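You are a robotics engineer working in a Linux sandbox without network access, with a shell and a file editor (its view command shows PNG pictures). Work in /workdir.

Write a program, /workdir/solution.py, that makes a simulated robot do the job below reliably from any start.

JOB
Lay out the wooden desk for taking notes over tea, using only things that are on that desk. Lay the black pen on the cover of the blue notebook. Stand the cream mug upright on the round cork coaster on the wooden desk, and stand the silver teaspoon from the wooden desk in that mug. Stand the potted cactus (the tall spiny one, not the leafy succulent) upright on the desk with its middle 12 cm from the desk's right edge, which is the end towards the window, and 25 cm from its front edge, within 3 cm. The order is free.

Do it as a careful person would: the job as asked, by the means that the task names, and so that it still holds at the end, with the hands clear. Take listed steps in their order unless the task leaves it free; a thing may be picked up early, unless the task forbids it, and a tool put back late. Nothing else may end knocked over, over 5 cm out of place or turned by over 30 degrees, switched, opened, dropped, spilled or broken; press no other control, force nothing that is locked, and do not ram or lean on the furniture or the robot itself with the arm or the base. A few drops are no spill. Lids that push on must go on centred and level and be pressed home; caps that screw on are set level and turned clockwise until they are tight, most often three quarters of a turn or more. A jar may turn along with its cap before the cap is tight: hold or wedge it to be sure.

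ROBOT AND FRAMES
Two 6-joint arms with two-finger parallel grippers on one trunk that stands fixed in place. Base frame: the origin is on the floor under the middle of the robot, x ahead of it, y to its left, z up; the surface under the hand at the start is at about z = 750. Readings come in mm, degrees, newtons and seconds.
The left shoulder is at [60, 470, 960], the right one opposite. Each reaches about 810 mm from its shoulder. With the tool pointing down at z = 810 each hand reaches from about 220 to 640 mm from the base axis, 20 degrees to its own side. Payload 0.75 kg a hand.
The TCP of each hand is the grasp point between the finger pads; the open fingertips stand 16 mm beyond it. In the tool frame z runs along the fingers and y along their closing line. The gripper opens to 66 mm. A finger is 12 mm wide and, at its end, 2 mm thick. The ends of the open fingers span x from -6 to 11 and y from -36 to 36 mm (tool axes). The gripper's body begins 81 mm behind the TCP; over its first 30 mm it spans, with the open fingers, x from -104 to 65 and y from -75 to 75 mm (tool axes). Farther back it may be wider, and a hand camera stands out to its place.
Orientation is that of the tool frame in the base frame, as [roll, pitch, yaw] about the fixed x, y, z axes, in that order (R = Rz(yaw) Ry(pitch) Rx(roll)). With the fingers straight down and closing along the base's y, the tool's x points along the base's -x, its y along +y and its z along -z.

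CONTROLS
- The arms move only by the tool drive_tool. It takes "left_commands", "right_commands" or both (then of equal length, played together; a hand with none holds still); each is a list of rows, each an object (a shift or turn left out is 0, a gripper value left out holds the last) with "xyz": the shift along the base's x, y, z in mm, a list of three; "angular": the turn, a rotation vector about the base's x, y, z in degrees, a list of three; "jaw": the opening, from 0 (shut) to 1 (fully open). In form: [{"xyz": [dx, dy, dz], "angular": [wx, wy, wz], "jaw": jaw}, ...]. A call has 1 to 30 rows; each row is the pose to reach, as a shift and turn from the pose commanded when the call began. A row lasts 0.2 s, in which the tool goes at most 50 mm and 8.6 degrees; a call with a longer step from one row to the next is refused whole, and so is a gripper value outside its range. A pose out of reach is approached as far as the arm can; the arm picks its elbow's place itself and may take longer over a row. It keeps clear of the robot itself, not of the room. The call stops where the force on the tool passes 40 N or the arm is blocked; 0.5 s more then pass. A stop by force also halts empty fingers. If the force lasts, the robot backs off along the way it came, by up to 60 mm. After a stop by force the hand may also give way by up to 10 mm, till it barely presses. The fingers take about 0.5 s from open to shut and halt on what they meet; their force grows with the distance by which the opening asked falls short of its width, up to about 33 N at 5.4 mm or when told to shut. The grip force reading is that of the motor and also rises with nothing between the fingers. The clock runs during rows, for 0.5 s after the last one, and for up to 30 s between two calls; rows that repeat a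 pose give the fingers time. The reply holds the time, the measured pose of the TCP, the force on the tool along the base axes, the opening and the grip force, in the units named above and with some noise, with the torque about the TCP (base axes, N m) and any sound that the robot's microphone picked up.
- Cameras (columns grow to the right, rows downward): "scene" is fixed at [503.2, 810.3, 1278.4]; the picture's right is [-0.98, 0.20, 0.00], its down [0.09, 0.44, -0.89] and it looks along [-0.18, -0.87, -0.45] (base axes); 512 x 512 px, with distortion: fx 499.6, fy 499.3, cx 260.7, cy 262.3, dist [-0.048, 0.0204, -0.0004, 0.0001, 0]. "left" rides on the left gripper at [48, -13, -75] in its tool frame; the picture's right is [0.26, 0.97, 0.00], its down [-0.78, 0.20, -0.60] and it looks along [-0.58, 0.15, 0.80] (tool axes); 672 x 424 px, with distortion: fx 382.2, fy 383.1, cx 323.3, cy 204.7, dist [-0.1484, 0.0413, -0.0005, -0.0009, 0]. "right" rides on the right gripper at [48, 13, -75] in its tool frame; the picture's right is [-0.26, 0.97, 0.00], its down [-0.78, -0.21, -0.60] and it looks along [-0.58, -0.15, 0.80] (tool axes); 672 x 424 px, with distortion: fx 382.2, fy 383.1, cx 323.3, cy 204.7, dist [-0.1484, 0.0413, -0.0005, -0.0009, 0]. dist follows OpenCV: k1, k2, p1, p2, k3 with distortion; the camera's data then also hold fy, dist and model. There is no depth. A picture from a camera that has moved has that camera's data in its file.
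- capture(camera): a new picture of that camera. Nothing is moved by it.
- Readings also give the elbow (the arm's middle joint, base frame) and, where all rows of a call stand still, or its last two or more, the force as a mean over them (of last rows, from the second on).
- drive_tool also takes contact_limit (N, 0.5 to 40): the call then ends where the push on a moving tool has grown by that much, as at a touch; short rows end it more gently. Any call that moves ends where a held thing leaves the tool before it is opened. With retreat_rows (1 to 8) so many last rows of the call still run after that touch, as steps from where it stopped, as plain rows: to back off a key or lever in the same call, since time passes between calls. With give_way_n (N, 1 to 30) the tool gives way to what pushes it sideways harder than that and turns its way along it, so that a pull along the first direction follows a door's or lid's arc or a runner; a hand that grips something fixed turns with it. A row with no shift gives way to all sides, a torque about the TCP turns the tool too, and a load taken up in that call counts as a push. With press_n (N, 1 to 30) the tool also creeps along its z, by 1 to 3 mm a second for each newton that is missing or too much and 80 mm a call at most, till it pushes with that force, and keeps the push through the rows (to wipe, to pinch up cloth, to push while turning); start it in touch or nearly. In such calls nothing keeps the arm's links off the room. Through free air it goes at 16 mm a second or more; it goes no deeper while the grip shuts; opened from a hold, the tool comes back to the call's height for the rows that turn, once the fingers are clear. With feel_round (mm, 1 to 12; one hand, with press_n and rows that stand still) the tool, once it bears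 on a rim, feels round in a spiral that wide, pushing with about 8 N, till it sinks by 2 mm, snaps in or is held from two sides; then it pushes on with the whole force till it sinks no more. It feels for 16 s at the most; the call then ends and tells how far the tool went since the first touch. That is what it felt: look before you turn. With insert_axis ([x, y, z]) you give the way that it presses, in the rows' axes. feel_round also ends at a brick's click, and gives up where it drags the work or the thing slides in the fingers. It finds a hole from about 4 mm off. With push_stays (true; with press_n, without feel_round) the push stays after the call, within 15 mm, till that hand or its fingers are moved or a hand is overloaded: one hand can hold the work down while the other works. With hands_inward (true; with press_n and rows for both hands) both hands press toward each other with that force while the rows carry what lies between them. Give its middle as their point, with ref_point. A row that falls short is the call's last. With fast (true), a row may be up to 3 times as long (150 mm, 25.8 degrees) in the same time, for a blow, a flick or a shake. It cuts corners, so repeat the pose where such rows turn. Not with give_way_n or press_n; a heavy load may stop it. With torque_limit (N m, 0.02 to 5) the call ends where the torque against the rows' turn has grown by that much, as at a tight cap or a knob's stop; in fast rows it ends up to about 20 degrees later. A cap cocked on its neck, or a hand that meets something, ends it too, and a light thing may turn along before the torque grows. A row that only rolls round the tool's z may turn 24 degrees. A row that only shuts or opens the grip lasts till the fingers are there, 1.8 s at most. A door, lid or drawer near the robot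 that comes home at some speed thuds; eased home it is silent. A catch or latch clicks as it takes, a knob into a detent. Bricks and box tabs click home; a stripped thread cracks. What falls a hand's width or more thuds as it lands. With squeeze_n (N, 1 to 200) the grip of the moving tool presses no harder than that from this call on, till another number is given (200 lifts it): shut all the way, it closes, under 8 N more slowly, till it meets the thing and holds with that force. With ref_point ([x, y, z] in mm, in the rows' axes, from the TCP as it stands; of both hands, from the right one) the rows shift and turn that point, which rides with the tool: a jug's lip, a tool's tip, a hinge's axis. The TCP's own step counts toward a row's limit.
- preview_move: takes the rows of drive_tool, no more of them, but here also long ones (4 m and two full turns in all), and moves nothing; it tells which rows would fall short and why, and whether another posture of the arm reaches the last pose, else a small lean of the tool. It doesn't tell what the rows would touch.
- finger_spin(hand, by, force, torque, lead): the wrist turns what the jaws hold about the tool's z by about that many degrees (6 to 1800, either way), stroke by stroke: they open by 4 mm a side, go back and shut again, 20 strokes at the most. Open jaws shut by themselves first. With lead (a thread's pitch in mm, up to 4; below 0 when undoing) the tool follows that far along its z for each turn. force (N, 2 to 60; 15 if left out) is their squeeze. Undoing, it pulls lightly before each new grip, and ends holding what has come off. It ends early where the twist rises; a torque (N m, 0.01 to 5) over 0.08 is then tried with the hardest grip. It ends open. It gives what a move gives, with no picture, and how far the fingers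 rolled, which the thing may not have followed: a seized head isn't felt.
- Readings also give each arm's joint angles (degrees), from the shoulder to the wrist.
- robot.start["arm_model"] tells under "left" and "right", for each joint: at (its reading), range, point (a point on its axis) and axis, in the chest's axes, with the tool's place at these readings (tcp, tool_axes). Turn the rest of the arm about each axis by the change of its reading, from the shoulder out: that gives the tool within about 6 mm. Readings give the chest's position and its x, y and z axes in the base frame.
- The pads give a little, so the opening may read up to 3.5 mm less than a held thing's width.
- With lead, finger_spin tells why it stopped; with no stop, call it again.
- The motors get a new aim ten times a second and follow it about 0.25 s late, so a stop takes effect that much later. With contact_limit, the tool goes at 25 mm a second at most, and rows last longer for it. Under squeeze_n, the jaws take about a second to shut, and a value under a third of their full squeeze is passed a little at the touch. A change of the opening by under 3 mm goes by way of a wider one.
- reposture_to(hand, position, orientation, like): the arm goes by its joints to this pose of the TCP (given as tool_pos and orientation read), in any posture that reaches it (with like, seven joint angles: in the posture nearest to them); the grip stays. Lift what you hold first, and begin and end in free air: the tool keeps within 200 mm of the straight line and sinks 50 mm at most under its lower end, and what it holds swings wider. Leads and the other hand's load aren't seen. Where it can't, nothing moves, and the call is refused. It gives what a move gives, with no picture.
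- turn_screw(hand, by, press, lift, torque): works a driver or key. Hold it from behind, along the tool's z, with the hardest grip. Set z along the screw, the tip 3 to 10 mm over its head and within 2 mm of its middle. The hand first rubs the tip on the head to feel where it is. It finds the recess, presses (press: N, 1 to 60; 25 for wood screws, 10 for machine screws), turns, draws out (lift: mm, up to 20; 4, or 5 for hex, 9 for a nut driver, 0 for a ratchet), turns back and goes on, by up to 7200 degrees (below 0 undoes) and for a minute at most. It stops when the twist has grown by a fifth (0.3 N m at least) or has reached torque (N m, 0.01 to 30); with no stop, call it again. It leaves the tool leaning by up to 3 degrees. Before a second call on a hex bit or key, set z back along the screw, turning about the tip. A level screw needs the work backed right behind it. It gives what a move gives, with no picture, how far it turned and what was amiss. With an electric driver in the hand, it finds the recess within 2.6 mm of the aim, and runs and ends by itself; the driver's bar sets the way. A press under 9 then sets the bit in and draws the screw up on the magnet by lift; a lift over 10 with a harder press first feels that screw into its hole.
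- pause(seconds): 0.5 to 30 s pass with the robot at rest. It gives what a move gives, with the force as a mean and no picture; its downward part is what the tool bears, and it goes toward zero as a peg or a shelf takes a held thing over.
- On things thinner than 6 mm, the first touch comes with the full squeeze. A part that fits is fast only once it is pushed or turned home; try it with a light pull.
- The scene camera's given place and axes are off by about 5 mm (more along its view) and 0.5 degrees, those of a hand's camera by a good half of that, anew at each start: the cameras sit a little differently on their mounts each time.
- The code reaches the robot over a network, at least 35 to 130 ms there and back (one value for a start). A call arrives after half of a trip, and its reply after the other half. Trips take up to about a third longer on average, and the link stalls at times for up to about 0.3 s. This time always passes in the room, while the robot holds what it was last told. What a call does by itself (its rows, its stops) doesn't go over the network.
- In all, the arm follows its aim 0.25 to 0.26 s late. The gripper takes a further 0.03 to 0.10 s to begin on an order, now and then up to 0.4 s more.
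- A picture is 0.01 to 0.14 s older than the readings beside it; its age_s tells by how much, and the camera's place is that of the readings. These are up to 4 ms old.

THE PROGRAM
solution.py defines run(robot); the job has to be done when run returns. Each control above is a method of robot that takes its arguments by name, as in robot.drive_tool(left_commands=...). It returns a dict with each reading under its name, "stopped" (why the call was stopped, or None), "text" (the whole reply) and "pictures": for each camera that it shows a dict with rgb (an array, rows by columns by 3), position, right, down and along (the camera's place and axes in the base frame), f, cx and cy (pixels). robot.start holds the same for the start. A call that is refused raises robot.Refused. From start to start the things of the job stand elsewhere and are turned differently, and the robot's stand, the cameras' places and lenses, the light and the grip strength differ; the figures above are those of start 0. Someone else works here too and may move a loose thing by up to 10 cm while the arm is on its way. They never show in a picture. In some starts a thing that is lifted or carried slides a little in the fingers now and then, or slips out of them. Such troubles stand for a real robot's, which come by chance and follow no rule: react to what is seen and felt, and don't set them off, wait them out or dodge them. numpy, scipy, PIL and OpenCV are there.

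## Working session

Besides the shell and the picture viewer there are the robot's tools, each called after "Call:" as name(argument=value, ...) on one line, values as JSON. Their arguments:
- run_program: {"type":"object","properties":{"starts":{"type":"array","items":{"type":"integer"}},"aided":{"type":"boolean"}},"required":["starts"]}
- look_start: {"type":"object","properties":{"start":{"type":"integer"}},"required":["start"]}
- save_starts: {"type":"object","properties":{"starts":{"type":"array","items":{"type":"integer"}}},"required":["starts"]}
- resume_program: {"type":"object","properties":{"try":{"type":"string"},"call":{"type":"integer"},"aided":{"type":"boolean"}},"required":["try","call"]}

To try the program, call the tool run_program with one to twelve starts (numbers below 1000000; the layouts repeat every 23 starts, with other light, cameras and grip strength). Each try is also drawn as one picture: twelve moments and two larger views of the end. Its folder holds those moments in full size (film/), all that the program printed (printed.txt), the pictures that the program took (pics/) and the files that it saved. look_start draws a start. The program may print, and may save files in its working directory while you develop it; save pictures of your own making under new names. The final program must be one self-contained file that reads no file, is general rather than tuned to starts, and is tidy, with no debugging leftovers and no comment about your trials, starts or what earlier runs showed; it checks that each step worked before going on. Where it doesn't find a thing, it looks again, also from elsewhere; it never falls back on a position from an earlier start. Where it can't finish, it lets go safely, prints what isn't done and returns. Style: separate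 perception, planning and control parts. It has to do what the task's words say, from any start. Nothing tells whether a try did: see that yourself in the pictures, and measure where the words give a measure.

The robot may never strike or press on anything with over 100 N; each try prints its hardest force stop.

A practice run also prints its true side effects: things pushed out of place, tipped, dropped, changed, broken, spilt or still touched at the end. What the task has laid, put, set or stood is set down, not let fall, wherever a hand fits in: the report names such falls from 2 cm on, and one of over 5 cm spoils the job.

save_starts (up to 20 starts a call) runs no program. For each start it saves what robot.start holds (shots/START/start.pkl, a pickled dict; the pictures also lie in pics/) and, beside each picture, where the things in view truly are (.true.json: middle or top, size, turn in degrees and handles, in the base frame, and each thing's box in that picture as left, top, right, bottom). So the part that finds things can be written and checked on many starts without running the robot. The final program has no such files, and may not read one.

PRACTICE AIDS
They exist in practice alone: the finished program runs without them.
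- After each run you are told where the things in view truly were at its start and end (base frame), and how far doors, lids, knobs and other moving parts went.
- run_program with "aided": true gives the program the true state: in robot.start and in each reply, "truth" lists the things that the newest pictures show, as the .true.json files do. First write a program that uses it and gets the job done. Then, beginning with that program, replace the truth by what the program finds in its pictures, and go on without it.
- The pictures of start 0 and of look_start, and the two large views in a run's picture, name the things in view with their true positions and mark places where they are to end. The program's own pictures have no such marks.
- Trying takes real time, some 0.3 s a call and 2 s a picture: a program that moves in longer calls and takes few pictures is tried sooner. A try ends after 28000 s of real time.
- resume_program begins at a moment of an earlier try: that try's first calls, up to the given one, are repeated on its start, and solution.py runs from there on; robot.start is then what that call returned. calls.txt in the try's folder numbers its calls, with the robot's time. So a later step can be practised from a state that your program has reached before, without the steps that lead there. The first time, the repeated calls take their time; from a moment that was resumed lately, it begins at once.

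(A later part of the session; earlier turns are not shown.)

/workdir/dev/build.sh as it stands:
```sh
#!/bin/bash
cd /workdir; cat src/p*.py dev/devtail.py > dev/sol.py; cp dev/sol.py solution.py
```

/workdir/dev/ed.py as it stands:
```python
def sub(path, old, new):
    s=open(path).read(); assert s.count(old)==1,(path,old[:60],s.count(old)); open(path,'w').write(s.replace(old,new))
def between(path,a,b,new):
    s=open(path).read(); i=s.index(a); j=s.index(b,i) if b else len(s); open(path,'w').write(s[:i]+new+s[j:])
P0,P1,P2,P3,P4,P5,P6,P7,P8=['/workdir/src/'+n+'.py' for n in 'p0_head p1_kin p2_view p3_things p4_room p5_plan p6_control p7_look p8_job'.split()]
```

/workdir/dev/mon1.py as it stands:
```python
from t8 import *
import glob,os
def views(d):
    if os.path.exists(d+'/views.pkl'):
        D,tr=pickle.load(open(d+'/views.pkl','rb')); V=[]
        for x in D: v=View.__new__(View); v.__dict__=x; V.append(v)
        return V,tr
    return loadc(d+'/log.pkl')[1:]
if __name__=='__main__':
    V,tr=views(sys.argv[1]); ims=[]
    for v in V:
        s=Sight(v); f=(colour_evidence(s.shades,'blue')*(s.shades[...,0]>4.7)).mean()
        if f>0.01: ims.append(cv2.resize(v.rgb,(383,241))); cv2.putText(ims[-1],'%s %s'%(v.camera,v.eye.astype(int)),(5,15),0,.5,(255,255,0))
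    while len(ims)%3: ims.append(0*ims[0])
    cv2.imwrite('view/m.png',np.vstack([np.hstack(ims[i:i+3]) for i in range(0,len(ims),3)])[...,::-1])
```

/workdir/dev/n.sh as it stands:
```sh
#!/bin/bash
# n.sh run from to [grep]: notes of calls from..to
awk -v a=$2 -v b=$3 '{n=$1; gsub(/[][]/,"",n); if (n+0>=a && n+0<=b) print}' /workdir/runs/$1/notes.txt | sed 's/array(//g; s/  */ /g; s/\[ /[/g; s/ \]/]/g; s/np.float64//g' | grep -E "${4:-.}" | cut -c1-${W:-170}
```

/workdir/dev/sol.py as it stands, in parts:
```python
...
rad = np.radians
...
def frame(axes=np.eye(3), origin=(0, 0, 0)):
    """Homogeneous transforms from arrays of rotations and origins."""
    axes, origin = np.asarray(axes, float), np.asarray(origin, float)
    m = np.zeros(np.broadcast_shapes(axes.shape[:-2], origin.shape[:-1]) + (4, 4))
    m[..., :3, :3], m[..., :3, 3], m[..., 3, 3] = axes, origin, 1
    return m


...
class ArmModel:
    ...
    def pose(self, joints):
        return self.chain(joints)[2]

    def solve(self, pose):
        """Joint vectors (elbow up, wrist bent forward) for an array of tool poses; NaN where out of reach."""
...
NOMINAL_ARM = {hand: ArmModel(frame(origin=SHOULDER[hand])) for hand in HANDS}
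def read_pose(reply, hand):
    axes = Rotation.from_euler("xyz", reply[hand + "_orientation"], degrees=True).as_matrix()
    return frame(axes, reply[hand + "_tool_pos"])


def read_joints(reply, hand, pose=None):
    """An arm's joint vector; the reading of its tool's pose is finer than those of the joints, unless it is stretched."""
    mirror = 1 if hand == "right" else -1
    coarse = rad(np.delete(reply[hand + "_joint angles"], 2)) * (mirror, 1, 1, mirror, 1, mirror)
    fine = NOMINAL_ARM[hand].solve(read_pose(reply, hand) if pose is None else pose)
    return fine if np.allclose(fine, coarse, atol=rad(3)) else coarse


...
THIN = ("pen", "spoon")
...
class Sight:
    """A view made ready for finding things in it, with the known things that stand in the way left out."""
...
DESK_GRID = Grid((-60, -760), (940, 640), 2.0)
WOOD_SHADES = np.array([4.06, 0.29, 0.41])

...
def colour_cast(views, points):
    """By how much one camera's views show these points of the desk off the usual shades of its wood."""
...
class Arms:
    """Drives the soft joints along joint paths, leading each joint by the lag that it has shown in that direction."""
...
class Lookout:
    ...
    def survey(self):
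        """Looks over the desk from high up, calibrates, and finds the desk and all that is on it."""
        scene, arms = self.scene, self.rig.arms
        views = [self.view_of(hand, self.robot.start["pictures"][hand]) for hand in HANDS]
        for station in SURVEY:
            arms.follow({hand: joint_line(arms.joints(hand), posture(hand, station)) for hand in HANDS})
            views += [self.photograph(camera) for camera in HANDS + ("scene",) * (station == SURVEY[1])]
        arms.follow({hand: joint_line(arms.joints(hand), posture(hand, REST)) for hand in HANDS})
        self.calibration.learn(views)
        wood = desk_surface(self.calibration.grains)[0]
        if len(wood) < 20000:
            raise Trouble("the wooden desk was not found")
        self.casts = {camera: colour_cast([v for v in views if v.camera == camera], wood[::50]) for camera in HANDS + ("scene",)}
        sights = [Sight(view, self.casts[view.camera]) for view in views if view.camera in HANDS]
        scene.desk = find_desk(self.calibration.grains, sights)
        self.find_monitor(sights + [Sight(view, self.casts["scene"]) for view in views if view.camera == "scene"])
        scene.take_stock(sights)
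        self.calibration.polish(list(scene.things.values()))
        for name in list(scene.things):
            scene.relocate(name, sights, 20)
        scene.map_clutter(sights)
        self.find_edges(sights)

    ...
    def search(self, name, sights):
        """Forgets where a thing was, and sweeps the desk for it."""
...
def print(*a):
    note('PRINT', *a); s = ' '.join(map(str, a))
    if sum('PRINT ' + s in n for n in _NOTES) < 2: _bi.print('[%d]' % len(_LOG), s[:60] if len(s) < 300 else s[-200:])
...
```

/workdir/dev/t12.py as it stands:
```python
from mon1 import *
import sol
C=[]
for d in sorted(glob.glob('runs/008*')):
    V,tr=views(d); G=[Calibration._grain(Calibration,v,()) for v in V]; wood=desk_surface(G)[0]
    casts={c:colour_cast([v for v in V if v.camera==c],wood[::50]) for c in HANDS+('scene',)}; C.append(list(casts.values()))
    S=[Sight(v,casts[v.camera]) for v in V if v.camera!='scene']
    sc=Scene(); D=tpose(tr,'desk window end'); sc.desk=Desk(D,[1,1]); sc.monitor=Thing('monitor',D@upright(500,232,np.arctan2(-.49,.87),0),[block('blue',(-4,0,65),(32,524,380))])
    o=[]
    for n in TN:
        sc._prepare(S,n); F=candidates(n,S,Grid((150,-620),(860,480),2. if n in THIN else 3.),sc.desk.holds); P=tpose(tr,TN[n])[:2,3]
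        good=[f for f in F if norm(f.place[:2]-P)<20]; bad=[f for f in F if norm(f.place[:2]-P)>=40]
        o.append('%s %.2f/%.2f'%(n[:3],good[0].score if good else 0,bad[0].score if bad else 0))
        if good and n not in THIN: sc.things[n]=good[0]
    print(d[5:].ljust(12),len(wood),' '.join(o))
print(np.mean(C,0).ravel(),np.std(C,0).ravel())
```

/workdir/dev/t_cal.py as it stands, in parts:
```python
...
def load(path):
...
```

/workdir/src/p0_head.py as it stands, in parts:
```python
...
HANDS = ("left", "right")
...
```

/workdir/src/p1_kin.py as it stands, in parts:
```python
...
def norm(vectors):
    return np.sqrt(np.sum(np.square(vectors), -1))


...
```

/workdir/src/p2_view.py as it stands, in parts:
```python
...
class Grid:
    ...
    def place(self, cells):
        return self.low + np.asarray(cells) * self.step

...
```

```bash
cd /workdir && cat > /tmp/e.py <<'E'
import sys; sys.path.insert(0,'dev')
from ed import *
sub(P4,"[4.06, 0.29, 0.41]","[4.12, 0.3, 0.44]")
sub(P7,'''{camera: colour_cast([v for v in views if v.camera == camera], wood[::50]) for camera in HANDS + ("scene",)}''','''{hand: colour_cast([view for view in views if view.camera == hand], wood[::50]) for hand in HANDS}''')
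sub(P7,'''Sight(view, self.casts["scene"])''','Sight(view)')
s=open('dev/t12.py').read().replace("        if good and n not","        if bad and bad[0].score>.25 and n not in THIN: o.append('(%s up%d %.0f)'%(min((t for t in tr.values() if 'centre' in t),key=lambda t:norm(bad[0].place[:2]-t['centre'][:2]))['name'],bad[0].is_upright,norm(bad[0].place[:2]-P)))\n        if good and n not")
open('dev/t12.py','w').write(s)
E
python /tmp/e.py; dev/build.sh; python dev/t12.py; python - <<'E'
import json
for t in json.load(open('/workdir/shots/5/pics/000_scene.true.json'))['things']: print(t['name'],t.get('centre'),t.get('size'))
E
```

```text
008_start1   261685 mug 0.46/0.15 cac 0.61/0.12 not 0.71/0.41 (notebook up1 41) coa 0.68/0.00 pen 0.74/0.00 spo 0.49/0.40
008_start10  404674 mug 0.56/0.21 cac 0.61/0.39 (second shift key up1 652) not 0.74/0.40 (notebook up1 42) coa 0.75/0.00 pen 0.65/0.00 spo 0.67/0.39
008_start11  384044 mug 0.48/0.00 cac 0.52/0.08 not 0.73/0.00 coa 0.66/0.00 pen 0.78/0.00 spo 0.45/0.41
008_start12  414434 mug 0.53/0.00 cac 0.66/0.00 not 0.73/0.00 coa 0.68/0.00 pen 0.65/0.00 spo 0.58/0.39
008_start2   404925 mug 0.54/0.00 cac 0.63/0.32 (main mouse button up1 722) not 0.73/0.00 coa 0.69/0.00 pen 0.60/0.00 spo 0.36/0.36
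008_start3   357153 mug 0.49/0.00 cac 0.61/0.00 not 0.71/0.00 coa 0.60/0.00 pen 0.59/0.00 spo 0.54/0.34
008_start4   386960 mug 0.52/0.00 cac 0.51/0.07 not 0.72/0.31 (notebook up1 47) coa 0.67/0.00 pen 0.73/0.00 spo 0.58/0.40
008_start5   422469 mug 0.52/0.00 cac 0.59/0.40 (main mouse button up1 741) not 0.73/0.00 coa 0.72/0.00 pen 0.76/0.00 spo 0.46/0.44
008_start6   356891 mug 0.55/0.00 cac 0.60/0.00 not 0.75/0.00 coa 0.70/0.00 pen 0.62/0.00 spo 0.54/0.35
008_start7   385983 mug 0.51/0.00 cac 0.53/0.32 (end key up1 694) not 0.71/0.29 (notebook up1 44) coa 0.70/0.00 pen 0.73/0.00 spo 0.54/0.43
008_start8   372451 mug 0.57/0.00 cac 0.66/0.00 not 0.74/0.00 coa 0.65/0.00 pen 0.81/0.00 spo 0.57/0.43
008_start9   370811 mug 0.52/0.00 cac 0.51/0.10 not 0.67/0.00 coa 0.74/0.00 pen 0.61/0.51 spo 0.68/0.34
[ 0.04 -0.00 -0.00 -0.04  0.00  0.01 -0.05 -0.09 -0.09] [ 0.11  0.03  0.02  0.09  0.02  0.01  0.13  0.08  0.06]
potted cactus [557.0, -303.0, 811.0] [59.0, 59.0, 123.0]
desk window end None [360.0, 240.0]
pen [238.0, -31.0, 755.0] [142.0, 12.0, 10.0]
notebook [422.0, 166.0, 756.0] [155.0, 210.0, 13.0]
mug [600.0, 45.0, 797.0] [116.0, 78.0, 95.0]
coaster None [80.0, 80.0]
teaspoon [267.0, -157.0, 757.0] [140.0, 29.0, 14.0]
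coaster [393.0, -153.0, 753.0] [100.0, 100.0, 6.0]
night mode button [675.0, -139.0, 888.0] None
monitor power button [675.0, -139.0, 865.0] None
```

Call:
run_program(starts=[1,7,9,6,20], aided=true)

```text
start 1: the program ran to its end; ended at 437 s after 232 calls; force stops 0; side effects: none; picture: runs/013_start1/film.png
truly, at the start (base frame, mm): potted cactus middle [723.0, -232.0, 811.0], turned -112.0 degrees; desk window end top [270.0, -80.0, 750.0], turned -90.0 degrees; pen middle [271.0, 84.0, 755.0], turned -59.0 degrees; notebook middle [352.0, 311.0, 756.0], turned -30.0 degrees; mug middle [438.0, 104.0, 797.0], turned 98.0 degrees; coaster top [390.0, -20.0, 756.0], turned -90.0 degrees; teaspoon middle [225.0, -155.0, 757.0], turned -105.0 degrees; coaster middle [390.0, -20.0, 753.0], turned -90.0 degrees; night mode button middle [625.0, -39.0, 888.0], slid to -0.0 (shut 0.0, open 1.0); monitor power button middle [625.0, -39.0, 865.0], slid to -0.0 (shut 0.0, open 1.0)
truly, at the end (base frame, mm): potted cactus middle [381.0, -165.0, 811.0], turned -8.0 degrees; desk window end top [270.0, -80.0, 750.0], turned -90.0 degrees; pen middle [347.0, 299.0, 768.0], turned -120.0 degrees; notebook middle [352.0, 311.0, 756.0], turned -30.0 degrees; mug middle [402.0, -4.0, 803.0], turned 50.0 degrees; coaster top [390.0, -20.0, 756.0], turned -90.0 degrees; teaspoon middle [392.0, 9.0, 830.0], turned -92.0 degrees; mouse battery cover middle [568.0, 398.0, 778.0], turned -102.0 degrees; computer mouse middle [591.0, 393.0, 764.0], turned -102.0 degrees; mouse mat middle [601.0, 401.0, 751.0], turned -99.0 degrees
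truly, parts that move: night mode button slides from 0 (shut) to 1 (open) mm: -0 at the start, -0 to -0 on the way, -0 at the end; monitor power button slides from 0 (shut) to 1 (open) mm: -0 at the start, -0 to -0 on the way, -0 at the end; main mouse button slides from 0 (shut) to 1 (open) mm: -0 at the start, -0 to -0 on the way, -0 at the end; menu mouse button slides from 0 (shut) to 1 (open) mm: -0 at the start, -0 to -0 on the way, -0 at the end; scroll wheel turns from 0 (shut) to 360 (open) degrees: -0 at the start, -0 to -0 on the way, -0 at the end; down arrow key slides from 0 (shut) to 1 (open) mm: -0 at the start, -0 to -0 on the way, -0 at the end; left arrow key slides from 0 (shut) to 1 (open) mm: -0 at the start, -0 to -0 on the way, -0 at the end; second shift key slides from 0 (shut) to 1 (open) mm: -0 at the start, -0 to -0 on the way, -0 at the end
[44] pen: the fingers do not hold it
[114] spoon: the fingers do not hold it
cpu 91 calls 232

start 7: the program ran to its end; ended at 424 s after 201 calls; force stops 0; side effects: none; picture: runs/013_start7/film.png
truly, at the start (base frame, mm): potted cactus middle [500.0, -242.0, 811.0], turned -136.0 degrees; desk window end top [270.0, -180.0, 750.0], turned -90.0 degrees; pen middle [234.0, -23.0, 755.0], turned 133.0 degrees; notebook middle [316.0, 207.0, 756.0], turned -93.0 degrees; mug middle [562.0, -121.0, 797.0], turned 39.0 degrees; coaster top [390.0, -120.0, 756.0], turned -90.0 degrees; teaspoon middle [218.0, -235.0, 757.0], turned 48.0 degrees; coaster middle [390.0, -120.0, 753.0], turned -90.0 degrees; night mode button middle [625.0, -139.0, 888.0], slid to -0.0 (shut 0.0, open 1.0); monitor power button middle [625.0, -139.0, 865.0], slid to -0.0 (shut 0.0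, open 1.0)
truly, at the end (base frame, mm): potted cactus middle [378.0, -265.0, 811.0], turned -107.0 degrees; desk window end top [270.0, -180.0, 750.0], turned -90.0 degrees; pen middle [316.0, 207.0, 768.0], turned 163.0 degrees; notebook middle [316.0, 207.0, 756.0], turned -93.0 degrees; mug middle [397.0, -136.0, 803.0], turned -59.0 degrees; coaster top [389.0, -120.0, 756.0], turned -90.0 degrees; teaspoon middle [385.0, -112.0, 821.0], turned -81.0 degrees; mouse battery cover middle [568.0, 298.0, 778.0], turned -102.0 degrees; computer mouse middle [591.0, 293.0, 764.0], turned -102.0 degrees
truly, parts that move: night mode button slides from 0 (shut) to 1 (open) mm: -0 at the start, -0 to -0 on the way, -0 at the end; monitor power button slides from 0 (shut) to 1 (open) mm: -0 at the start, -0 to -0 on the way, -0 at the end; touchpad slides from 0 (shut) to 1 (open) mm: -0 at the start, -0 to -0 on the way, -0 at the end; backslash key slides from 0 (shut) to 1 (open) mm: -0 at the start, -0 to -0 on the way, -0 at the end; backspace key slides from 0 (shut) to 1 (open) mm: -0 at the start, -0 to -0 on the way, -0 at the end; equals key slides from 0 (shut) to 1 (open) mm: -0 at the start, -0 to -0 on the way, -0 at the end; delete key slides from 0 (shut) to 1 (open) mm: -0 at the start, -0 to -0 on the way, -0 at the end; main mouse button slides from 0 (shut) to 1 (open) mm: -0 at the start, -0 to -0 on the way, -0 at the end
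cpu 87 calls 201

start 9: the program ran to its end; ended at 296 s after 150 calls; force stops 0; side effects: none; picture: runs/013_start9/film.png
truly, at the start (base frame, mm): potted cactus middle [544.0, -506.0, 811.0], turned 72.0 degrees; desk window end top [276.0, -247.0, 750.0], turned -135.0 degrees; pen middle [351.0, -88.0, 755.0], turned -175.0 degrees; notebook middle [525.0, -37.0, 756.0], turned -134.0 degrees; mug middle [640.0, -259.0, 797.0], turned -77.0 degrees; coaster top [458.0, -236.0, 756.0], turned -44.0 degrees; teaspoon middle [290.0, -226.0, 757.0], turned 76.0 degrees; night mode button middle [556.0, -469.0, 888.0], slid to -0.0 (shut 0.0, open 1.0); monitor power button middle [556.0, -469.0, 865.0], slid to -0.0 (shut 0.0, open 1.0); coaster middle [458.0, -236.0, 753.0], turned -44.0 degrees
truly, at the end (base frame, mm): potted cactus middle [286.0, -383.0, 811.0], turned 132.0 degrees; desk window end top [276.0, -247.0, 750.0], turned -135.0 degrees; pen middle [504.0, -63.0, 767.0], turned 136.0 degrees; notebook middle [525.0, -37.0, 756.0], turned -134.0 degrees; mug middle [442.0, -241.0, 803.0], turned -147.0 degrees; coaster top [458.0, -236.0, 756.0], turned -44.0 degrees; teaspoon middle [473.0, -240.0, 825.0], turned 155.0 degrees; night mode button middle [556.0, -469.0, 888.0], slid to -0.0 (shut 0.0, open 1.0); monitor power button middle [556.0, -469.0, 865.0], slid to -0.0 (shut 0.0, open 1.0); coaster middle [458.0, -236.0, 753.0], turned -44.0 degrees
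truly, parts that move: night mode button slides from 0 (shut) to 1 (open) mm: -0 at the start, -0 to -0 on the way, -0 at the end; monitor power button slides from 0 (shut) to 1 (open) mm: -0 at the start, -0 to -0 on the way, -0 at the end; monitor screen turns from 0 (shut) to 20 (open) degrees: -0.1 at the start, -0.1 to -0.1 on the way, -0.1 at the end; monitor neck turns from 0 (shut) to -30 (open) degrees: 0 at the start, 0 to 0 on the way, 0 at the end; menu mouse button slides from 0 (shut) to 1 (open) mm: -0 at the start, -0 to -0 on the way, -0 at the end; scroll wheel turns from 0 (shut) to 360 (open) degrees: -0 at the start, -0 to -0 on the way, -0 at the end; main mouse button slides from 0 (shut) to 1 (open) mm: -0 at the start, -0 to -0 on the way, -0 at the end
cpu 56 calls 150

start 6: the program ran to its end; ended at 337 s after 176 calls; force stops 0; side effects: none; picture: runs/013_start6/film.png
truly, at the start (base frame, mm): potted cactus middle [626.0, -146.0, 811.0], turned -85.0 degrees; desk window end top [320.0, -30.0, 750.0], turned -90.0 degrees; pen middle [280.0, 9.0, 755.0], turned -76.0 degrees; notebook middle [390.0, 282.0, 756.0], turned -97.0 degrees; mug middle [598.0, 105.0, 797.0], turned -155.0 degrees; coaster top [440.0, 30.0, 756.0], turned -90.0 degrees; teaspoon middle [227.0, -36.0, 757.0], turned -88.0 degrees; coaster middle [440.0, 30.0, 753.0], turned -90.0 degrees
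truly, at the end (base frame, mm): potted cactus middle [419.0, -113.0, 811.0], turned -26.0 degrees; desk window end top [320.0, -30.0, 750.0], turned -90.0 degrees; pen middle [391.0, 278.0, 768.0], turned -6.0 degrees; notebook middle [390.0, 282.0, 756.0], turned -97.0 degrees; mug middle [426.0, 35.0, 803.0], turned 157.0 degrees; coaster top [440.0, 29.0, 756.0], turned -90.0 degrees; teaspoon middle [442.0, 44.0, 824.0], turned -93.0 degrees; mouse battery cover middle [618.0, 448.0, 778.0], turned -102.0 degrees; computer mouse middle [641.0, 443.0, 764.0], turned -102.0 degrees
truly, parts that move: menu mouse button slides from 0 (shut) to 1 (open) mm: -0 at the start, -0 to -0 on the way, -0 at the end; scroll wheel turns from 0 (shut) to 360 (open) degrees: -0 at the start, -0 to -0 on the way, -0 at the end; main mouse button slides from 0 (shut) to 1 (open) mm: -0 at the start, -0 to -0 on the way, -0 at the end; monitor screen turns from 0 (shut) to 20 (open) degrees: -0.1 at the start, -0.1 to -0.1 on the way, -0.1 at the end; night mode button slides from 0 (shut) to 1 (open) mm: -0 at the start, -0 to -0 on the way, -0 at the end; monitor power button slides from 0 (shut) to 1 (open) mm: -0 at the start, -0 to -0 on the way, -0 at the end; monitor neck turns from 0 (shut) to -30 (open) degrees: 0 at the start, 0 to 0 on the way, 0 at the end
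[105] spoon: the fingers do not hold it
cpu 68 calls 176

start 20: the program ran to its end; ended at 818 s after 428 calls; force stops 5, the hardest at 40 N; side effects: none; picture: runs/013_start20/film.png
truly, at the start (base frame, mm): potted cactus middle [597.0, -306.0, 811.0], turned -44.0 degrees; desk window end top [320.0, -180.0, 750.0], turned -90.0 degrees; pen middle [264.0, -60.0, 755.0], turned -163.0 degrees; notebook middle [338.0, 207.0, 756.0], turned 168.0 degrees; mug middle [590.0, -112.0, 797.0], turned 68.0 degrees; coaster top [440.0, -120.0, 756.0], turned -90.0 degrees; teaspoon middle [246.0, -179.0, 757.0], turned -23.0 degrees; coaster middle [440.0, -120.0, 753.0], turned -90.0 degrees; night mode button middle [675.0, -139.0, 888.0], slid to -0.0 (shut 0.0, open 1.0); monitor power button middle [675.0, -139.0, 865.0], slid to -0.0 (shut 0.0, open 1.0)
truly, at the end (base frame, mm): potted cactus middle [422.0, -256.0, 811.0], turned -101.0 degrees; desk window end top [320.0, -180.0, 750.0], turned -90.0 degrees; pen middle [338.0, 200.0, 768.0], turned -101.0 degrees; notebook middle [340.0, 206.0, 756.0], turned 168.0 degrees; mug middle [317.0, -19.0, 797.0], turned -18.0 degrees; coaster top [440.0, -120.0, 756.0], turned -90.0 degrees; teaspoon middle [244.0, -183.0, 757.0], turned -21.0 degrees; mouse battery cover middle [618.0, 298.0, 778.0], turned -102.0 degrees
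truly, parts that move: night mode button slides from 0 (shut) to 1 (open) mm: -0 at the start, -0 to -0 on the way, -0 at the end; monitor power button slides from 0 (shut) to 1 (open) mm: -0 at the start, -0 to -0 on the way, -0 at the end; main mouse button slides from 0 (shut) to 1 (open) mm: -0 at the start, -0 to -0 on the way, -0 at the end; scroll wheel turns from 0 (shut) to 360 (open) degrees: -0 at the start, -0 to -0 on the way, -0 at the end; menu mouse button slides from 0 (shut) to 1 (open) mm: -0 at the start, -0 to -0 on the way, -0 at the end; second shift key slides from 0 (shut) to 1 (open) mm: -0 at the start, -0 to -0 on the way, -0 at the end; touchpad slides from 0 (shut) to 1 (open) mm: -0 at the start, -0 to -0 on the way, -0 at the end; monitor screen turns from 0 (shut) to 20 (open) degrees: -0.1 at the start, -0.1 to -0.1 on the way, -0.1 at the end
[64] mug: things have been moved
[80] mug: stopped in row 3 (right hand): the force on the tool pa
[103] mug: stopped in row 5 (right hand): the force on the tool pa
[180] mug: the fingers met something on their way
[215] mug: stopped in row 2 (right hand): the force on the tool pa
[274] mug: it does not come to rest in its place
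[324] spoon: the fingers met something on their way
[428] Not done: the mug does not stand on the coaster
[428] Not done: the teaspoon does not stand in the mug
cpu 218 calls 428
```

```bash
cd /workdir; W=210 dev/n.sh 013_start20 0 105 | grep -v -E 'TRACE|search' | awk '{n=$1; gsub(/[][]/,"",n); if (n+0>=58 || $2=="monitor" || $2=="desk") print}' | sed 's/run .* lag/lag/'
```

```text
[23] desk [173.02 -385.76] -0.3259895062489505 (0.2253210385289009, 0.12144266223058112)
[29] monitor 13 0.53 12282 [510. 247. 751. 681.]
[29] desk [172.9 -384.8] -0.33569568530721466 (0.22535495160309518, 0.14571940506810466)
[31] desk [174.9 -384.81] -0.33569568530721466 (0.22394665547842207, 0.1460246017345738)
[58] moved left miss [-1.53 1.05 -1.92] lag [-0.17 0.03 0.55 0.37 0.53 -0.56] F [-8.2, 11.7, 0.0] 
[59] relocate pen [342. 200. 763.] [([346.2, 207.3, 763.]), 0.48, 0.63, 1.0), ([342.9, 190.5, 763.]), 0.4, 0.58, 1.0), ([349.3, 223.4, 763.]), 0.37, 0.54, 1.0), ([346.7, 208.9, 763.]), 0.31, 0.61, 1.0)]
[59] plan mug ('right', 1.46)
[60] moved left miss [-0.1 -1.3 6.1] lag [-0.02 1.23 -0.2 -0.22 0.04 -0.13] F [13.0, -2.5, 6.7] 
[61] moved right miss [-0.68 -0.07 -1.91] lag [0.26 1.08 -0.51 -0.08 0.4 -0.36] F [-24.4, -16.8, -3.6] 
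[62] relocate mug [586. -133. 750.] [([586.2, -133. , 750.]), 0.45, 0.69, 0.89), ([586.4, -133. , 750.]), 0.35, 0.7, 0.88), ([592.6, -142. , 750.]), 0.17, 0.3, 0.91), ([603.7, -155.2, 750.]), 0.12, 0.21, 0.97)]
[63] TRUE mug [614.0, -56.0, 797.0] yaw 68.0 tilt 0 was [590.0, -112.0, 797.0]
[63] moved right miss [-3.45 0.02 -11.35] lag [-0.14 2.01 0.09 0.39 0.26 -0.13] F [17.6, 13.3, 1.2] 
[63] pick right tilt 20.0 [-36. -5.43 80.82] 1.0
[64] confirm mug [-8.3 1.9 0.] 0.0 0.03 0.4
[64] PRINT mug: things have been moved
[67] moved right miss [-0.22 -1.41 -4.39] lag [0.17 2.08 0.17 -0.11 -0.06 -0.27] F [-12.6, -7.6, -6.7] 
[68] relocate mug [586. -133. 750.] [([608.9, -76.5, 750.]), 0.3, 0.65, 0.46), ([613. , -77.6, 750.]), 0.29, 0.69, 0.49), ([588.4, -137.2, 750.]), 0.02, 0.04, 0.9), ([581.7, -108. , 750.]), 0.01, 0.02, 0.67)]
[68] plan mug ('right', 2.3)
[69] moved right miss [0.15 0.48 -14.23] lag [-0.15 3.41 -0.55 0.01 0.51 0.19] F [24.1, 21.4, 0.3] 
[70] relocate mug [609. -76. 750.] [([609.1, -77. , 750.]), 0.47, 0.69, 0.9), ([609.4, -77. , 750.]), 0.34, 0.67, 0.9), ([633.8, -87.5, 750.]), 0.2, 0.32, 0.75), ([592.9, -69.9, 750.]), 0.14, 0.23, 1.0)]
[71] moved right miss [1.28 -0.68 14.68] lag [0.07 0.65 -0.48 0.36 0.73 -0.64] F [2.2, 2.7, 5.9] 
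[71] pick right tilt 30.0 [-27.84 -23.77 82.39] 2.2
[72] confirm mug [4.1 0. 0.] 0.0 0.91 0.28
[73] moved right miss [-0.1 1.43 -1.03] lag [0.21 0.85 0.02 -0.13 0.61 0.28] F [-16.5, -11.4, 2.4] 
[74] moved right miss [0.5 -0.07 -0.33] lag [0.11 3.14 0.21 0.08 -0.19 0.11] F [20.7, 16.4, -4.3] 
[75] moved right miss [-1.07 -0.51 -1.06] lag [0.16 0.73 0.4 -0.25 -0.09 0.16] F [-25.3, -17.6, 2.1] 
[75] grasp miss [-1.05 -0.49 -1.06] [1.48 -0.37 0.37]
[77] TRUE mug [622.0, -56.0, 798.0] yaw 59.0 tilt 1 was [614.0, -56.0, 797.0]
[77] gripped mug 6.0 [-0.7 1.25 0.56]
[78] TRUE held mug [619.0, -59.0, 798.0] off [1.5 2.5 0.4] in tool [-1.7 2.3 0.5] tilt 1 believed 1 gap 6.0
[78] moved right miss [-2.6 -2.75 -11.28] lag [-0.09 3.8 0.53 0.28 -0.05 -0.07] F [11.0, 8.0, -9.2] 
[79] TRUE held mug [621.0, -59.0, 816.0] off [1.3 1.5 -0.6] in tool [-1. 1.4 1.2] tilt 1 believed 1 gap 6.0
[79] moved right miss [-0.79 -1.74 -5.37] lag [-0.21 4.43 0.12 0.26 0.59 -0.63] F [-0.3, -0.7, -13.0] 
[80] TRUE held mug [617.0, -59.0, 822.0] off [1. 1.1 -0.7] in tool [-0.6 1. 1.2] tilt 1 believed 0 gap 5.7
[80] PRINT mug: stopped in row 3 (right hand): the force on the tool passed its limit at 40 N (the readings are from after the stop)
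[81] TRUE held mug [618.0, -59.0, 821.0] off [1.4 1.3 -0.4] in tool [-1.1 1.2 1.1] tilt 1 believed 0 gap 6.0
[82] TRUE held mug [613.0, -52.0, 817.0] off [1.8 1.7 -1.] in tool [-1.2 1.5 1.9] tilt 2 believed 1 gap 6.0
[83] TRUE held mug [620.0, -48.0, 820.0] off [1.5 1.9 -0.] in tool [-1.5 1.7 1.] tilt 3 believed 2 gap 5.7
[83] moved right miss [5.72 2.94 21.05] lag [0.01 -0.53 -0.48 -0.14 0.45 0.12] F [5.6, 3.7, 3.2] 
[84] TRUE mug [630.0, -46.0, 797.0] yaw 50.0 tilt 0 was [620.0, -48.0, 820.0]
[85] moved right miss [10.55 6.35 40.57] lag [-0.18 2.82 -3.12 -0.23 1.07 0.19] F [24.5, 16.6, -2.3] 
[87] moved right miss [9.08 3.34 25.22] lag [0. 0.57 -3.52 -1.39 1.94 1.39] F [-22.7, -21.3, -7.0] 
[88] relocate mug [612. -67. 750.] [([621.7, -63.9, 750.]), 0.5, 0.74, 0.93), ([622.1, -63.9, 750.]), 0.37, 0.74, 0.93), ([642.2, -74.2, 750.]), 0.2, 0.33, 0.78), ([597.7, -53.8, 750.]), 0.12, 0.2, 0.93)]
[88] plan mug ('right', 2.91)
[89] moved right miss [2.51 -5.02 10.44] lag [-0.28 1.95 -2.16 -0.94 1.85 0.78] F [20.0, 19.0, 0.0] 
[90] relocate mug [622. -64. 750.] [([620.8, -63.7, 750.]), 0.54, 0.77, 0.85), ([620.7, -63.6, 750.]), 0.38, 0.77, 0.86), ([605.7, -59.6, 750.]), 0.18, 0.28, 0.89), ([668.7, -43. , 750.]), 0.09, 0.14, 0.71)]
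[91] moved right miss [-0.49 4.06 16.35] lag [0.17 -1.35 -0.79 -0.44 0.44 0.5] F [2.8, 2.9, 5.8] 
[91] pick right tilt 40.0 [-20.01 -30.9 84.35] 2.8
[92] confirm mug [3.8 -0.8 0.] -0.0 0.79 0.21
[93] moved right miss [-0.97 2.46 -5.27] lag [0.1 -1.27 0.34 -0.85 -0.23 1.23] F [-18.4, -15.1, 1.8] 
[94] moved right miss [2.03 1.16 4.53] lag [-0.37 1.86 -0.24 -0.07 -0.19 0.15] F [0.0, -1.1, -9.4] 
[95] moved right miss [-0.77 -1.34 -0.97] lag [-0.4 -1.38 -0.47 -0.14 -0.15 0.12] F [3.6, 1.2, 5.3] 
[96] moved right miss [-1.37 -1.14 -2.57] lag [-0.27 -1.32 0.07 -0.54 -0.03 0.64] F [-8.3, -7.5, 3.2] 
[97] moved right miss [1.23 2.76 3.73] lag [0.14 1.94 -0.73 -0.32 0.62 0.35] F [0.7, 1.4, -7.9] 
[98] moved right miss [-2.19 -3.34 -4.87] lag [0.04 -1.74 1.11 -0.84 -1.04 1.12] F [-21.8, -16.2, 4.2] 
[98] grasp miss [-2.21 -3.16 -4.93] [5.11 -2.92 2.16]
[100] TRUE mug [630.0, -50.0, 800.0] yaw 49.0 tilt 3 was [630.0, -46.0, 797.0]
[100] gripped mug 9.9 [-2.94 -1.53 -4.62]
[101] TRUE held mug [632.0, -52.0, 801.0] off [-2.2 1.7 2.6] in tool [-0.1 1.9 -3.3] tilt 4 believed 1 gap 8.4
[101] moved right miss [-2.38 -2.6 -10.55] lag [0.01 2.47 0.16 -0.68 -0.48 0.73] F [11.5, 9.0, -11.4] 
[102] TRUE held mug [634.0, -50.0, 822.0] off [-3. 1.8 2.3] in tool [0.8 2.1 -3.6] tilt 4 believed 1 gap 8.4
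[102] moved right miss [0.34 -0.53 -2.4] lag [0. 3. -0.59 -0.51 0.18 0.35] F [-1.0, -0.5, -12.1] 
[103] TRUE held mug [606.0, -58.0, 818.0] off [-2.4 1.9 3.3] in tool [-0.1 1.6 -4.2] tilt 4 believed 1 gap 8.4
[103] PRINT mug: stopped in row 5 (right hand): the force on the tool passed its limit at 40 N (the readings are from after the stop)
[104] TRUE held mug [606.0, -58.0, 818.0] off [-3.2 1.5 2.8] in tool [0.8 1.2 -4.3] tilt 4 believed 1 gap 8.4
[105] TRUE held mug [608.0, -52.0, 830.0] off [-2.5 2.1 2.3] in tool [0.4 2.2 -3.2] tilt 6 believed 1 gap 8.4
[105] moved right miss [3.43 4.46 4.13] lag [-0.12 3.01 -1.18 0.79 -0.46 -0.79] F [22.9, 21.7, -9.2] 
```

View /workdir/runs/013_start20/film.png

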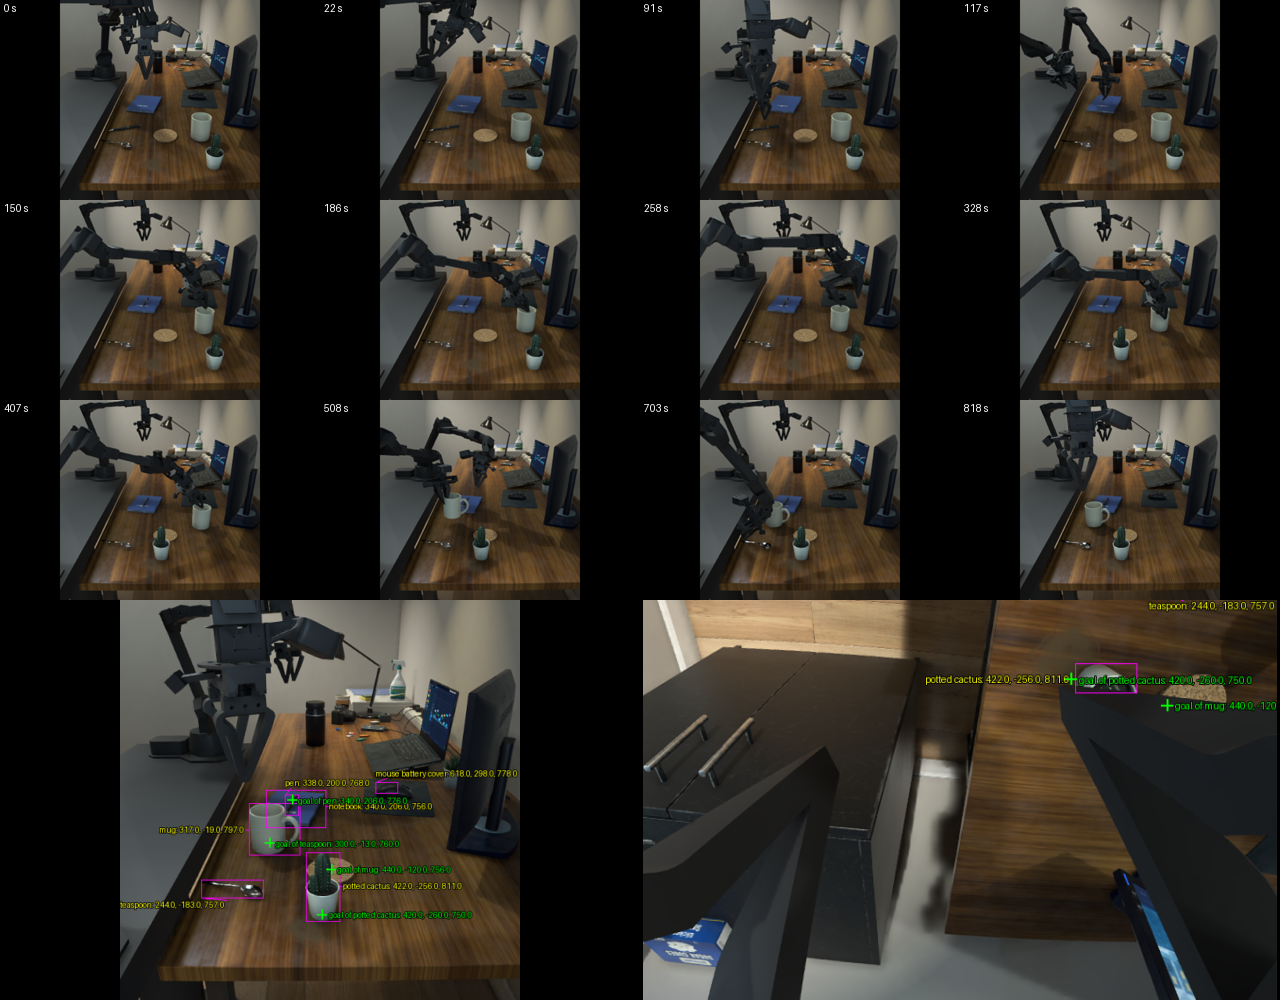

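```bash
cd /workdir && cat > /tmp/a.py <<'E'
import sys; sys.path.insert(0,'dev')
from sol import *
import pickle; from builtins import print
st,log=pickle.load(open('runs/%s/rec.pkl'%sys.argv[1],'rb')); h=sys.argv[2]; a,b=map(int,sys.argv[3:5])
C=NOMINAL_ARM[h].pose(read_joints(st,h)-Arms.START_LAG); q0=read_joints(st,h)
for i,(n,k,o) in enumerate(log):
    if n!='drive_tool' or isinstance(o,str) or h+'_commands' not in k: continue
    rows=k[h+'_commands']; r=rows[-1]
    if o['stopped']: r=rows[int(re.search(r'row (\d+)',o['stopped'])[1])-1]
    C=frame(Rotation.from_rotvec(rad(r['angular'])).as_matrix()@C[:3,:3],C[:3,3]+r['xyz']); P=read_pose(o,h); q=read_joints(o,h)
    if a<=i+1<=b: print(i+1,len(rows),'q',np.degrees(q).round().astype(int),'P',P[:3,3].round().astype(int),'P-C',(P-C)[:3,3].round().astype(int),'lag',np.degrees(q-NOMINAL_ARM[h].solve(C)).round(1),'F',np.round(o[h+'_force']).astype(int),'STOP'*bool(o['stopped']))
    if o['stopped']: C=P
E
python /tmp/a.py 013_start20 right 69 150 | sed 's/  */ /g'
```

```text
69 7 q [41 44 52 2 67 53] P [515 -68 912] P-C [ 0 -2 -33] lag [-0.2 3.4 -0.6 0. 0.5 0.2] F [24 21 0] 
71 7 q [ 38 44 57 -16 54 41] P [ 587 -121 899] P-C [-2 0 -5] lag [ 0.1 0.6 -0.5 0.4 0.7 -0.6] F [2 3 6] 
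73 5 q [ 37 50 52 -16 54 41] P [ 600 -118 866] P-C [ -4 -1 -10] lag [ 0.2 0.8 0. -0.1 0.6 0.3] F [-16 -11 2] 
74 3 q [ 37 50 53 -15 53 41] P [ 601 -119 867] P-C [ -4 -1 -37] lag [ 0.1 3.1 0.2 0.1 -0.2 0.1] F [21 16 -4] 
75 9 q [ 36 58 44 -15 54 39] P [ 622 -118 827] P-C [ -3 -1 -11] lag [ 0.2 0.7 0.4 -0.2 -0.1 0.2] F [-25 -18 2] 
76 2 q [ 36 58 43 -15 54 39] P [ 622 -116 829] P-C [ -4 -2 -23] lag [ 0. 2. -0.1 0.3 0.2 -0.2] F [7 6 0] 
77 5 q [ 36 58 44 -15 54 39] P [ 622 -116 829] P-C [ -4 -2 -23] lag [ 0.1 1.9 0. 0.1 0.1 -0.1] F [20 15 1] 
78 4 q [ 36 58 43 -14 55 38] P [ 619 -118 830] P-C [ -7 -5 -48] lag [-0.1 3.8 0.5 0.3 -0.1 -0.1] F [11 8 -9] 
79 5 q [ 36 57 41 -14 58 38] P [ 621 -117 848] P-C [ -6 -7 -53] lag [-0.2 4.4 0.1 0.3 0.6 -0.6] F [ 0 -1 -13] 
80 13 q [ 36 56 44 -16 58 41] P [ 615 -117 854] P-C [ 29 0 -46] lag [ -3.3 9.5 -10.3 6.8 -0.1 -17.9] F [-26 -20 -3] STOP
82 7 q [ 37 56 44 -14 56 38] P [ 614 -111 850] P-C [ 14 -37 -59] lag [-1.7 7. -4.1 -5.9 5.3 13.5] F [-20 -16 -4] STOP
83 7 q [ 37 56 45 -15 53 39] P [ 620 -108 850] P-C [2 1 9] lag [ 0. -0.5 -0.5 -0.1 0.4 0.1] F [6 4 3] 
84 3 q [ 37 56 45 -16 53 40] P [ 620 -109 850] P-C [2 0 9] lag [-0. -0.5 -0.5 -0.3 0.4 0.5] F [-2 -2 3] 
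85 8 q [ 38 44 52 -17 54 43] P [ 602 -106 938] P-C [ 7 1 -12] lag [-0.2 2.8 -3.1 -0.2 1.1 0.2] F [24 17 -2] 
86 1 q [ 38 44 52 -17 54 43] P [ 601 -107 937] P-C [ 6 1 -13] lag [-0.2 2.6 -2.7 -0.2 1. 0.2] F [25 19 1] 
87 6 q [42 46 41 0 71 55] P [528 -49 952] P-C [ 7 0 14] lag [ 0. 0.6 -3.5 -1.4 1.9 1.4] F [-23 -21 -7] 
89 5 q [ 45 37 64 -11 56 61] P [511 -68 929] P-C [ 6 -3 -8] lag [-0.3 2. -2.2 -0.9 1.8 0.8] F [20 19 0] 
91 7 q [ 40 42 65 -29 42 55] P [ 591 -107 895] P-C [ 3 3 20] lag [ 0.2 -1.4 -0.8 -0.4 0.4 0.5] F [3 3 6] 
93 6 q [ 39 49 60 -28 41 55] P [ 607 -108 858] P-C [ 2 1 13] lag [ 0.1 -1.3 0.3 -0.9 -0.2 1.2] F [-18 -15 2] 
94 3 q [ 39 48 59 -28 43 52] P [ 610 -109 868] P-C [ 1 -4 -19] lag [-0.4 1.9 -0.2 -0.1 -0.2 0.1] F [ 0 -1 -9] 
95 3 q [ 39 48 60 -29 43 53] P [ 607 -112 862] P-C [ 7 -1 19] lag [-0.4 -1.4 -0.5 -0.1 -0.2 0.1] F [4 1 5] 
96 3 q [ 39 49 60 -29 43 54] P [ 606 -112 861] P-C [ 4 -2 15] lag [-0.3 -1.3 0.1 -0.5 -0. 0.6] F [-8 -8 3] 
97 3 q [ 39 49 59 -28 43 53] P [ 609 -108 867] P-C [ -1 -1 -18] lag [ 0.1 1.9 -0.7 -0.3 0.6 0.4] F [ 1 1 -8] 
98 9 q [ 37 57 50 -27 43 51] P [ 634 -111 824] P-C [ 2 2 15] lag [ 0. -1.7 1.1 -0.8 -1. 1.1] F [-22 -16 4] 
99 2 q [ 37 57 50 -27 42 51] P [ 635 -110 824] P-C [ 3 -1 0] lag [-0.2 0.3 -0.4 -0.3 -0.2 0.5] F [19 15 -1] 
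100 5 q [ 37 57 50 -27 43 51] P [ 634 -109 824] P-C [1 0 0] lag [ 0. 0.3 -0.5 -0.3 0.1 0.3] F [-2 -1 0] 
101 4 q [ 37 57 50 -27 44 51] P [ 631 -111 826] P-C [ -3 -3 -29] lag [ 0. 2.5 0.2 -0.7 -0.5 0.7] F [ 12 9 -11] 
102 5 q [ 37 56 48 -26 46 49] P [ 634 -109 847] P-C [ -2 -3 -31] lag [ 0. 3. -0.6 -0.5 0.2 0.4] F [ -1 0 -12] 
103 13 q [ 41 52 57 -35 51 67] P [ 596 -116 842] P-C [ 45 4 -35] lag [ -4.5 6.9 -6.7 4.2 -8.6 -18.3] F [-16 -14 0] STOP
105 3 q [ 40 49 60 -32 44 62] P [ 602 -113 853] P-C [ 0 1 -26] lag [-0.1 3. -1.2 0.8 -0.5 -0.8] F [23 22 -9] 
109 13 q [ 31 55 50 15 44 -18] P [622 -96 841] P-C [4 0 3] lag [-0.9 1.3 -3.1 3. 2.7 -1.8] F [-14 -9 0] 
113 4 q [ 31 54 49 12 46 -16] P [621 -94 855] P-C [ 2 -1 -29] lag [-0.9 4.7 -4.6 3.2 3.7 -1.9] F [32 19 -7] 
114 4 q [ 31 53 51 12 40 -16] P [629 -91 856] P-C [ 2 -1 -32] lag [-0.8 4.5 -3.8 3.1 2.9 -2. ] F [32 18 -8] 
115 3 q [ 31 52 50 13 42 -16] P [631 -97 870] P-C [ 1 2 -32] lag [-0.7 4.7 -3.9 3.6 2.7 -2.1] F [ 17 11 -10] 
119 4 q [ 32 53 49 9 43 -14] P [629 -92 870] P-C [5 0 0] lag [-1. 1.6 -3.3 3.2 2.6 -2.1] F [-26 -17 -3] 
120 6 q [ 32 53 51 10 40 -14] P [628 -91 856] P-C [5 1 6] lag [-0.9 1.1 -3.4 3.5 2.7 -2.3] F [4 1 3] 
121 4 q [ 32 52 51 10 43 -14] P [624 -92 863] P-C [ 0 -1 -35] lag [-0.8 4.5 -3. 3.3 2.3 -2.2] F [ 7 4 -12] 
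125 3 q [ 32 51 53 10 39 -15] P [627 -92 870] P-C [ 3 -1 -32] lag [-1. 4.5 -3.5 4.1 2.5 -3. ] F [30 18 -6] 
126 6 q [ 32 52 55 10 36 -16] P [625 -92 852] P-C [4 1 6] lag [-0.9 0.8 -2.6 4.2 2.3 -3.2] F [-8 -5 0] 
127 4 q [ 32 51 54 9 39 -15] P [624 -92 867] P-C [ 2 -1 -33] lag [-0.9 4.5 -3.3 3.7 2.4 -2.8] F [ 9 6 -12] 
131 4 q [ 32 52 51 10 42 -15] P [627 -93 866] P-C [3 2 3] lag [-0.7 1. -2.6 3.3 2.2 -2.5] F [-26 -15 -2] 
132 5 q [ 32 53 52 10 40 -15] P [626 -93 852] P-C [4 3 8] lag [-0.7 0.7 -2.9 3.6 2.5 -2.5] F [3 2 3] 
133 4 q [ 32 52 51 10 42 -15] P [624 -94 863] P-C [ -1 0 -36] lag [-0.7 4.5 -3. 3.6 2.3 -2.2] F [ 3 2 -13] 
134 9 q [ 32 55 51 13 39 -16] P [626 -87 840] P-C [4 2 7] lag [-0.7 1. -3.4 3.1 3.1 -2. ] F [4 2 2] 
135 3 q [ 32 55 51 13 39 -16] P [626 -87 840] P-C [4 2 7] lag [-0.7 1. -3.4 3.1 3. -1.6] F [ 0 -1 4] 
136 8 q [ 31 42 62 16 38 -18] P [606 -98 912] P-C [ 4 5 -16] lag [-0.6 3.4 -3.7 3.1 2.6 -1.6] F [24 16 -2] 
137 1 q [ 31 42 62 17 38 -19] P [606 -99 912] P-C [ 4 4 -15] lag [-0.7 3.3 -3.7 3.8 2.7 -2.2] F [12 8 -6] 
138 7 q [ 35 42 47 4 74 -16] P [ 545 -108 958] P-C [ 9 3 -13] lag [-1.1 4.8 -6.4 2.8 3.7 -0.7] F [14 9 -3] 
141 21 q [ 30 39 54 -12 73 109] P [ 584 -213 952] P-C [ 7 7 -10] lag [ 1. 3.7 -4.7 -2. 2.2 1.6] F [23 14 1] 
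143 11 q [ 37 53 61 -47 79 113] P [ 568 -262 829] P-C [ 5 3 17] lag [ 0.3 -1.1 -0.7 -1.4 0.8 -0. ] F [4 2 4] 
145 6 q [ 34 56 61 -48 77 115] P [ 579 -296 804] P-C [ 3 5 15] lag [ 0.6 -1.1 -0.2 -1.3 0.6 -0.2] F [-4 -1 4] 
146 3 q [ 34 56 61 -48 77 115] P [ 579 -293 803] P-C [ 4 1 12] lag [ 0.2 -0.9 -0.1 -1.4 0.5 0.1] F [-4 -2 5] 
147 3 q [ 34 55 60 -48 77 115] P [ 586 -287 823] P-C [ -2 -3 -12] lag [ 0.2 2.2 -1.1 -1.3 1.4 0.1] F [ 0 0 -7] 
148 4 q [ 34 56 61 -48 77 116] P [ 580 -290 806] P-C [ 5 2 15] lag [ 0.3 -1.2 -0.2 -1.4 0.4 0.4] F [4 2 5] 
149 3 q [ 34 56 61 -48 78 116] P [ 578 -293 803] P-C [ 4 1 12] lag [ 0.3 -0.9 0.1 -1.6 0.3 -0.1] F [-18 -14 5] 
150 9 q [ 31 59 61 -50 73 116] P [ 597 -321 780] P-C [ 3 5 14] lag [ 0.7 -1.2 0.2 -1.6 0.4 0.7] F [1 2 4] 
```

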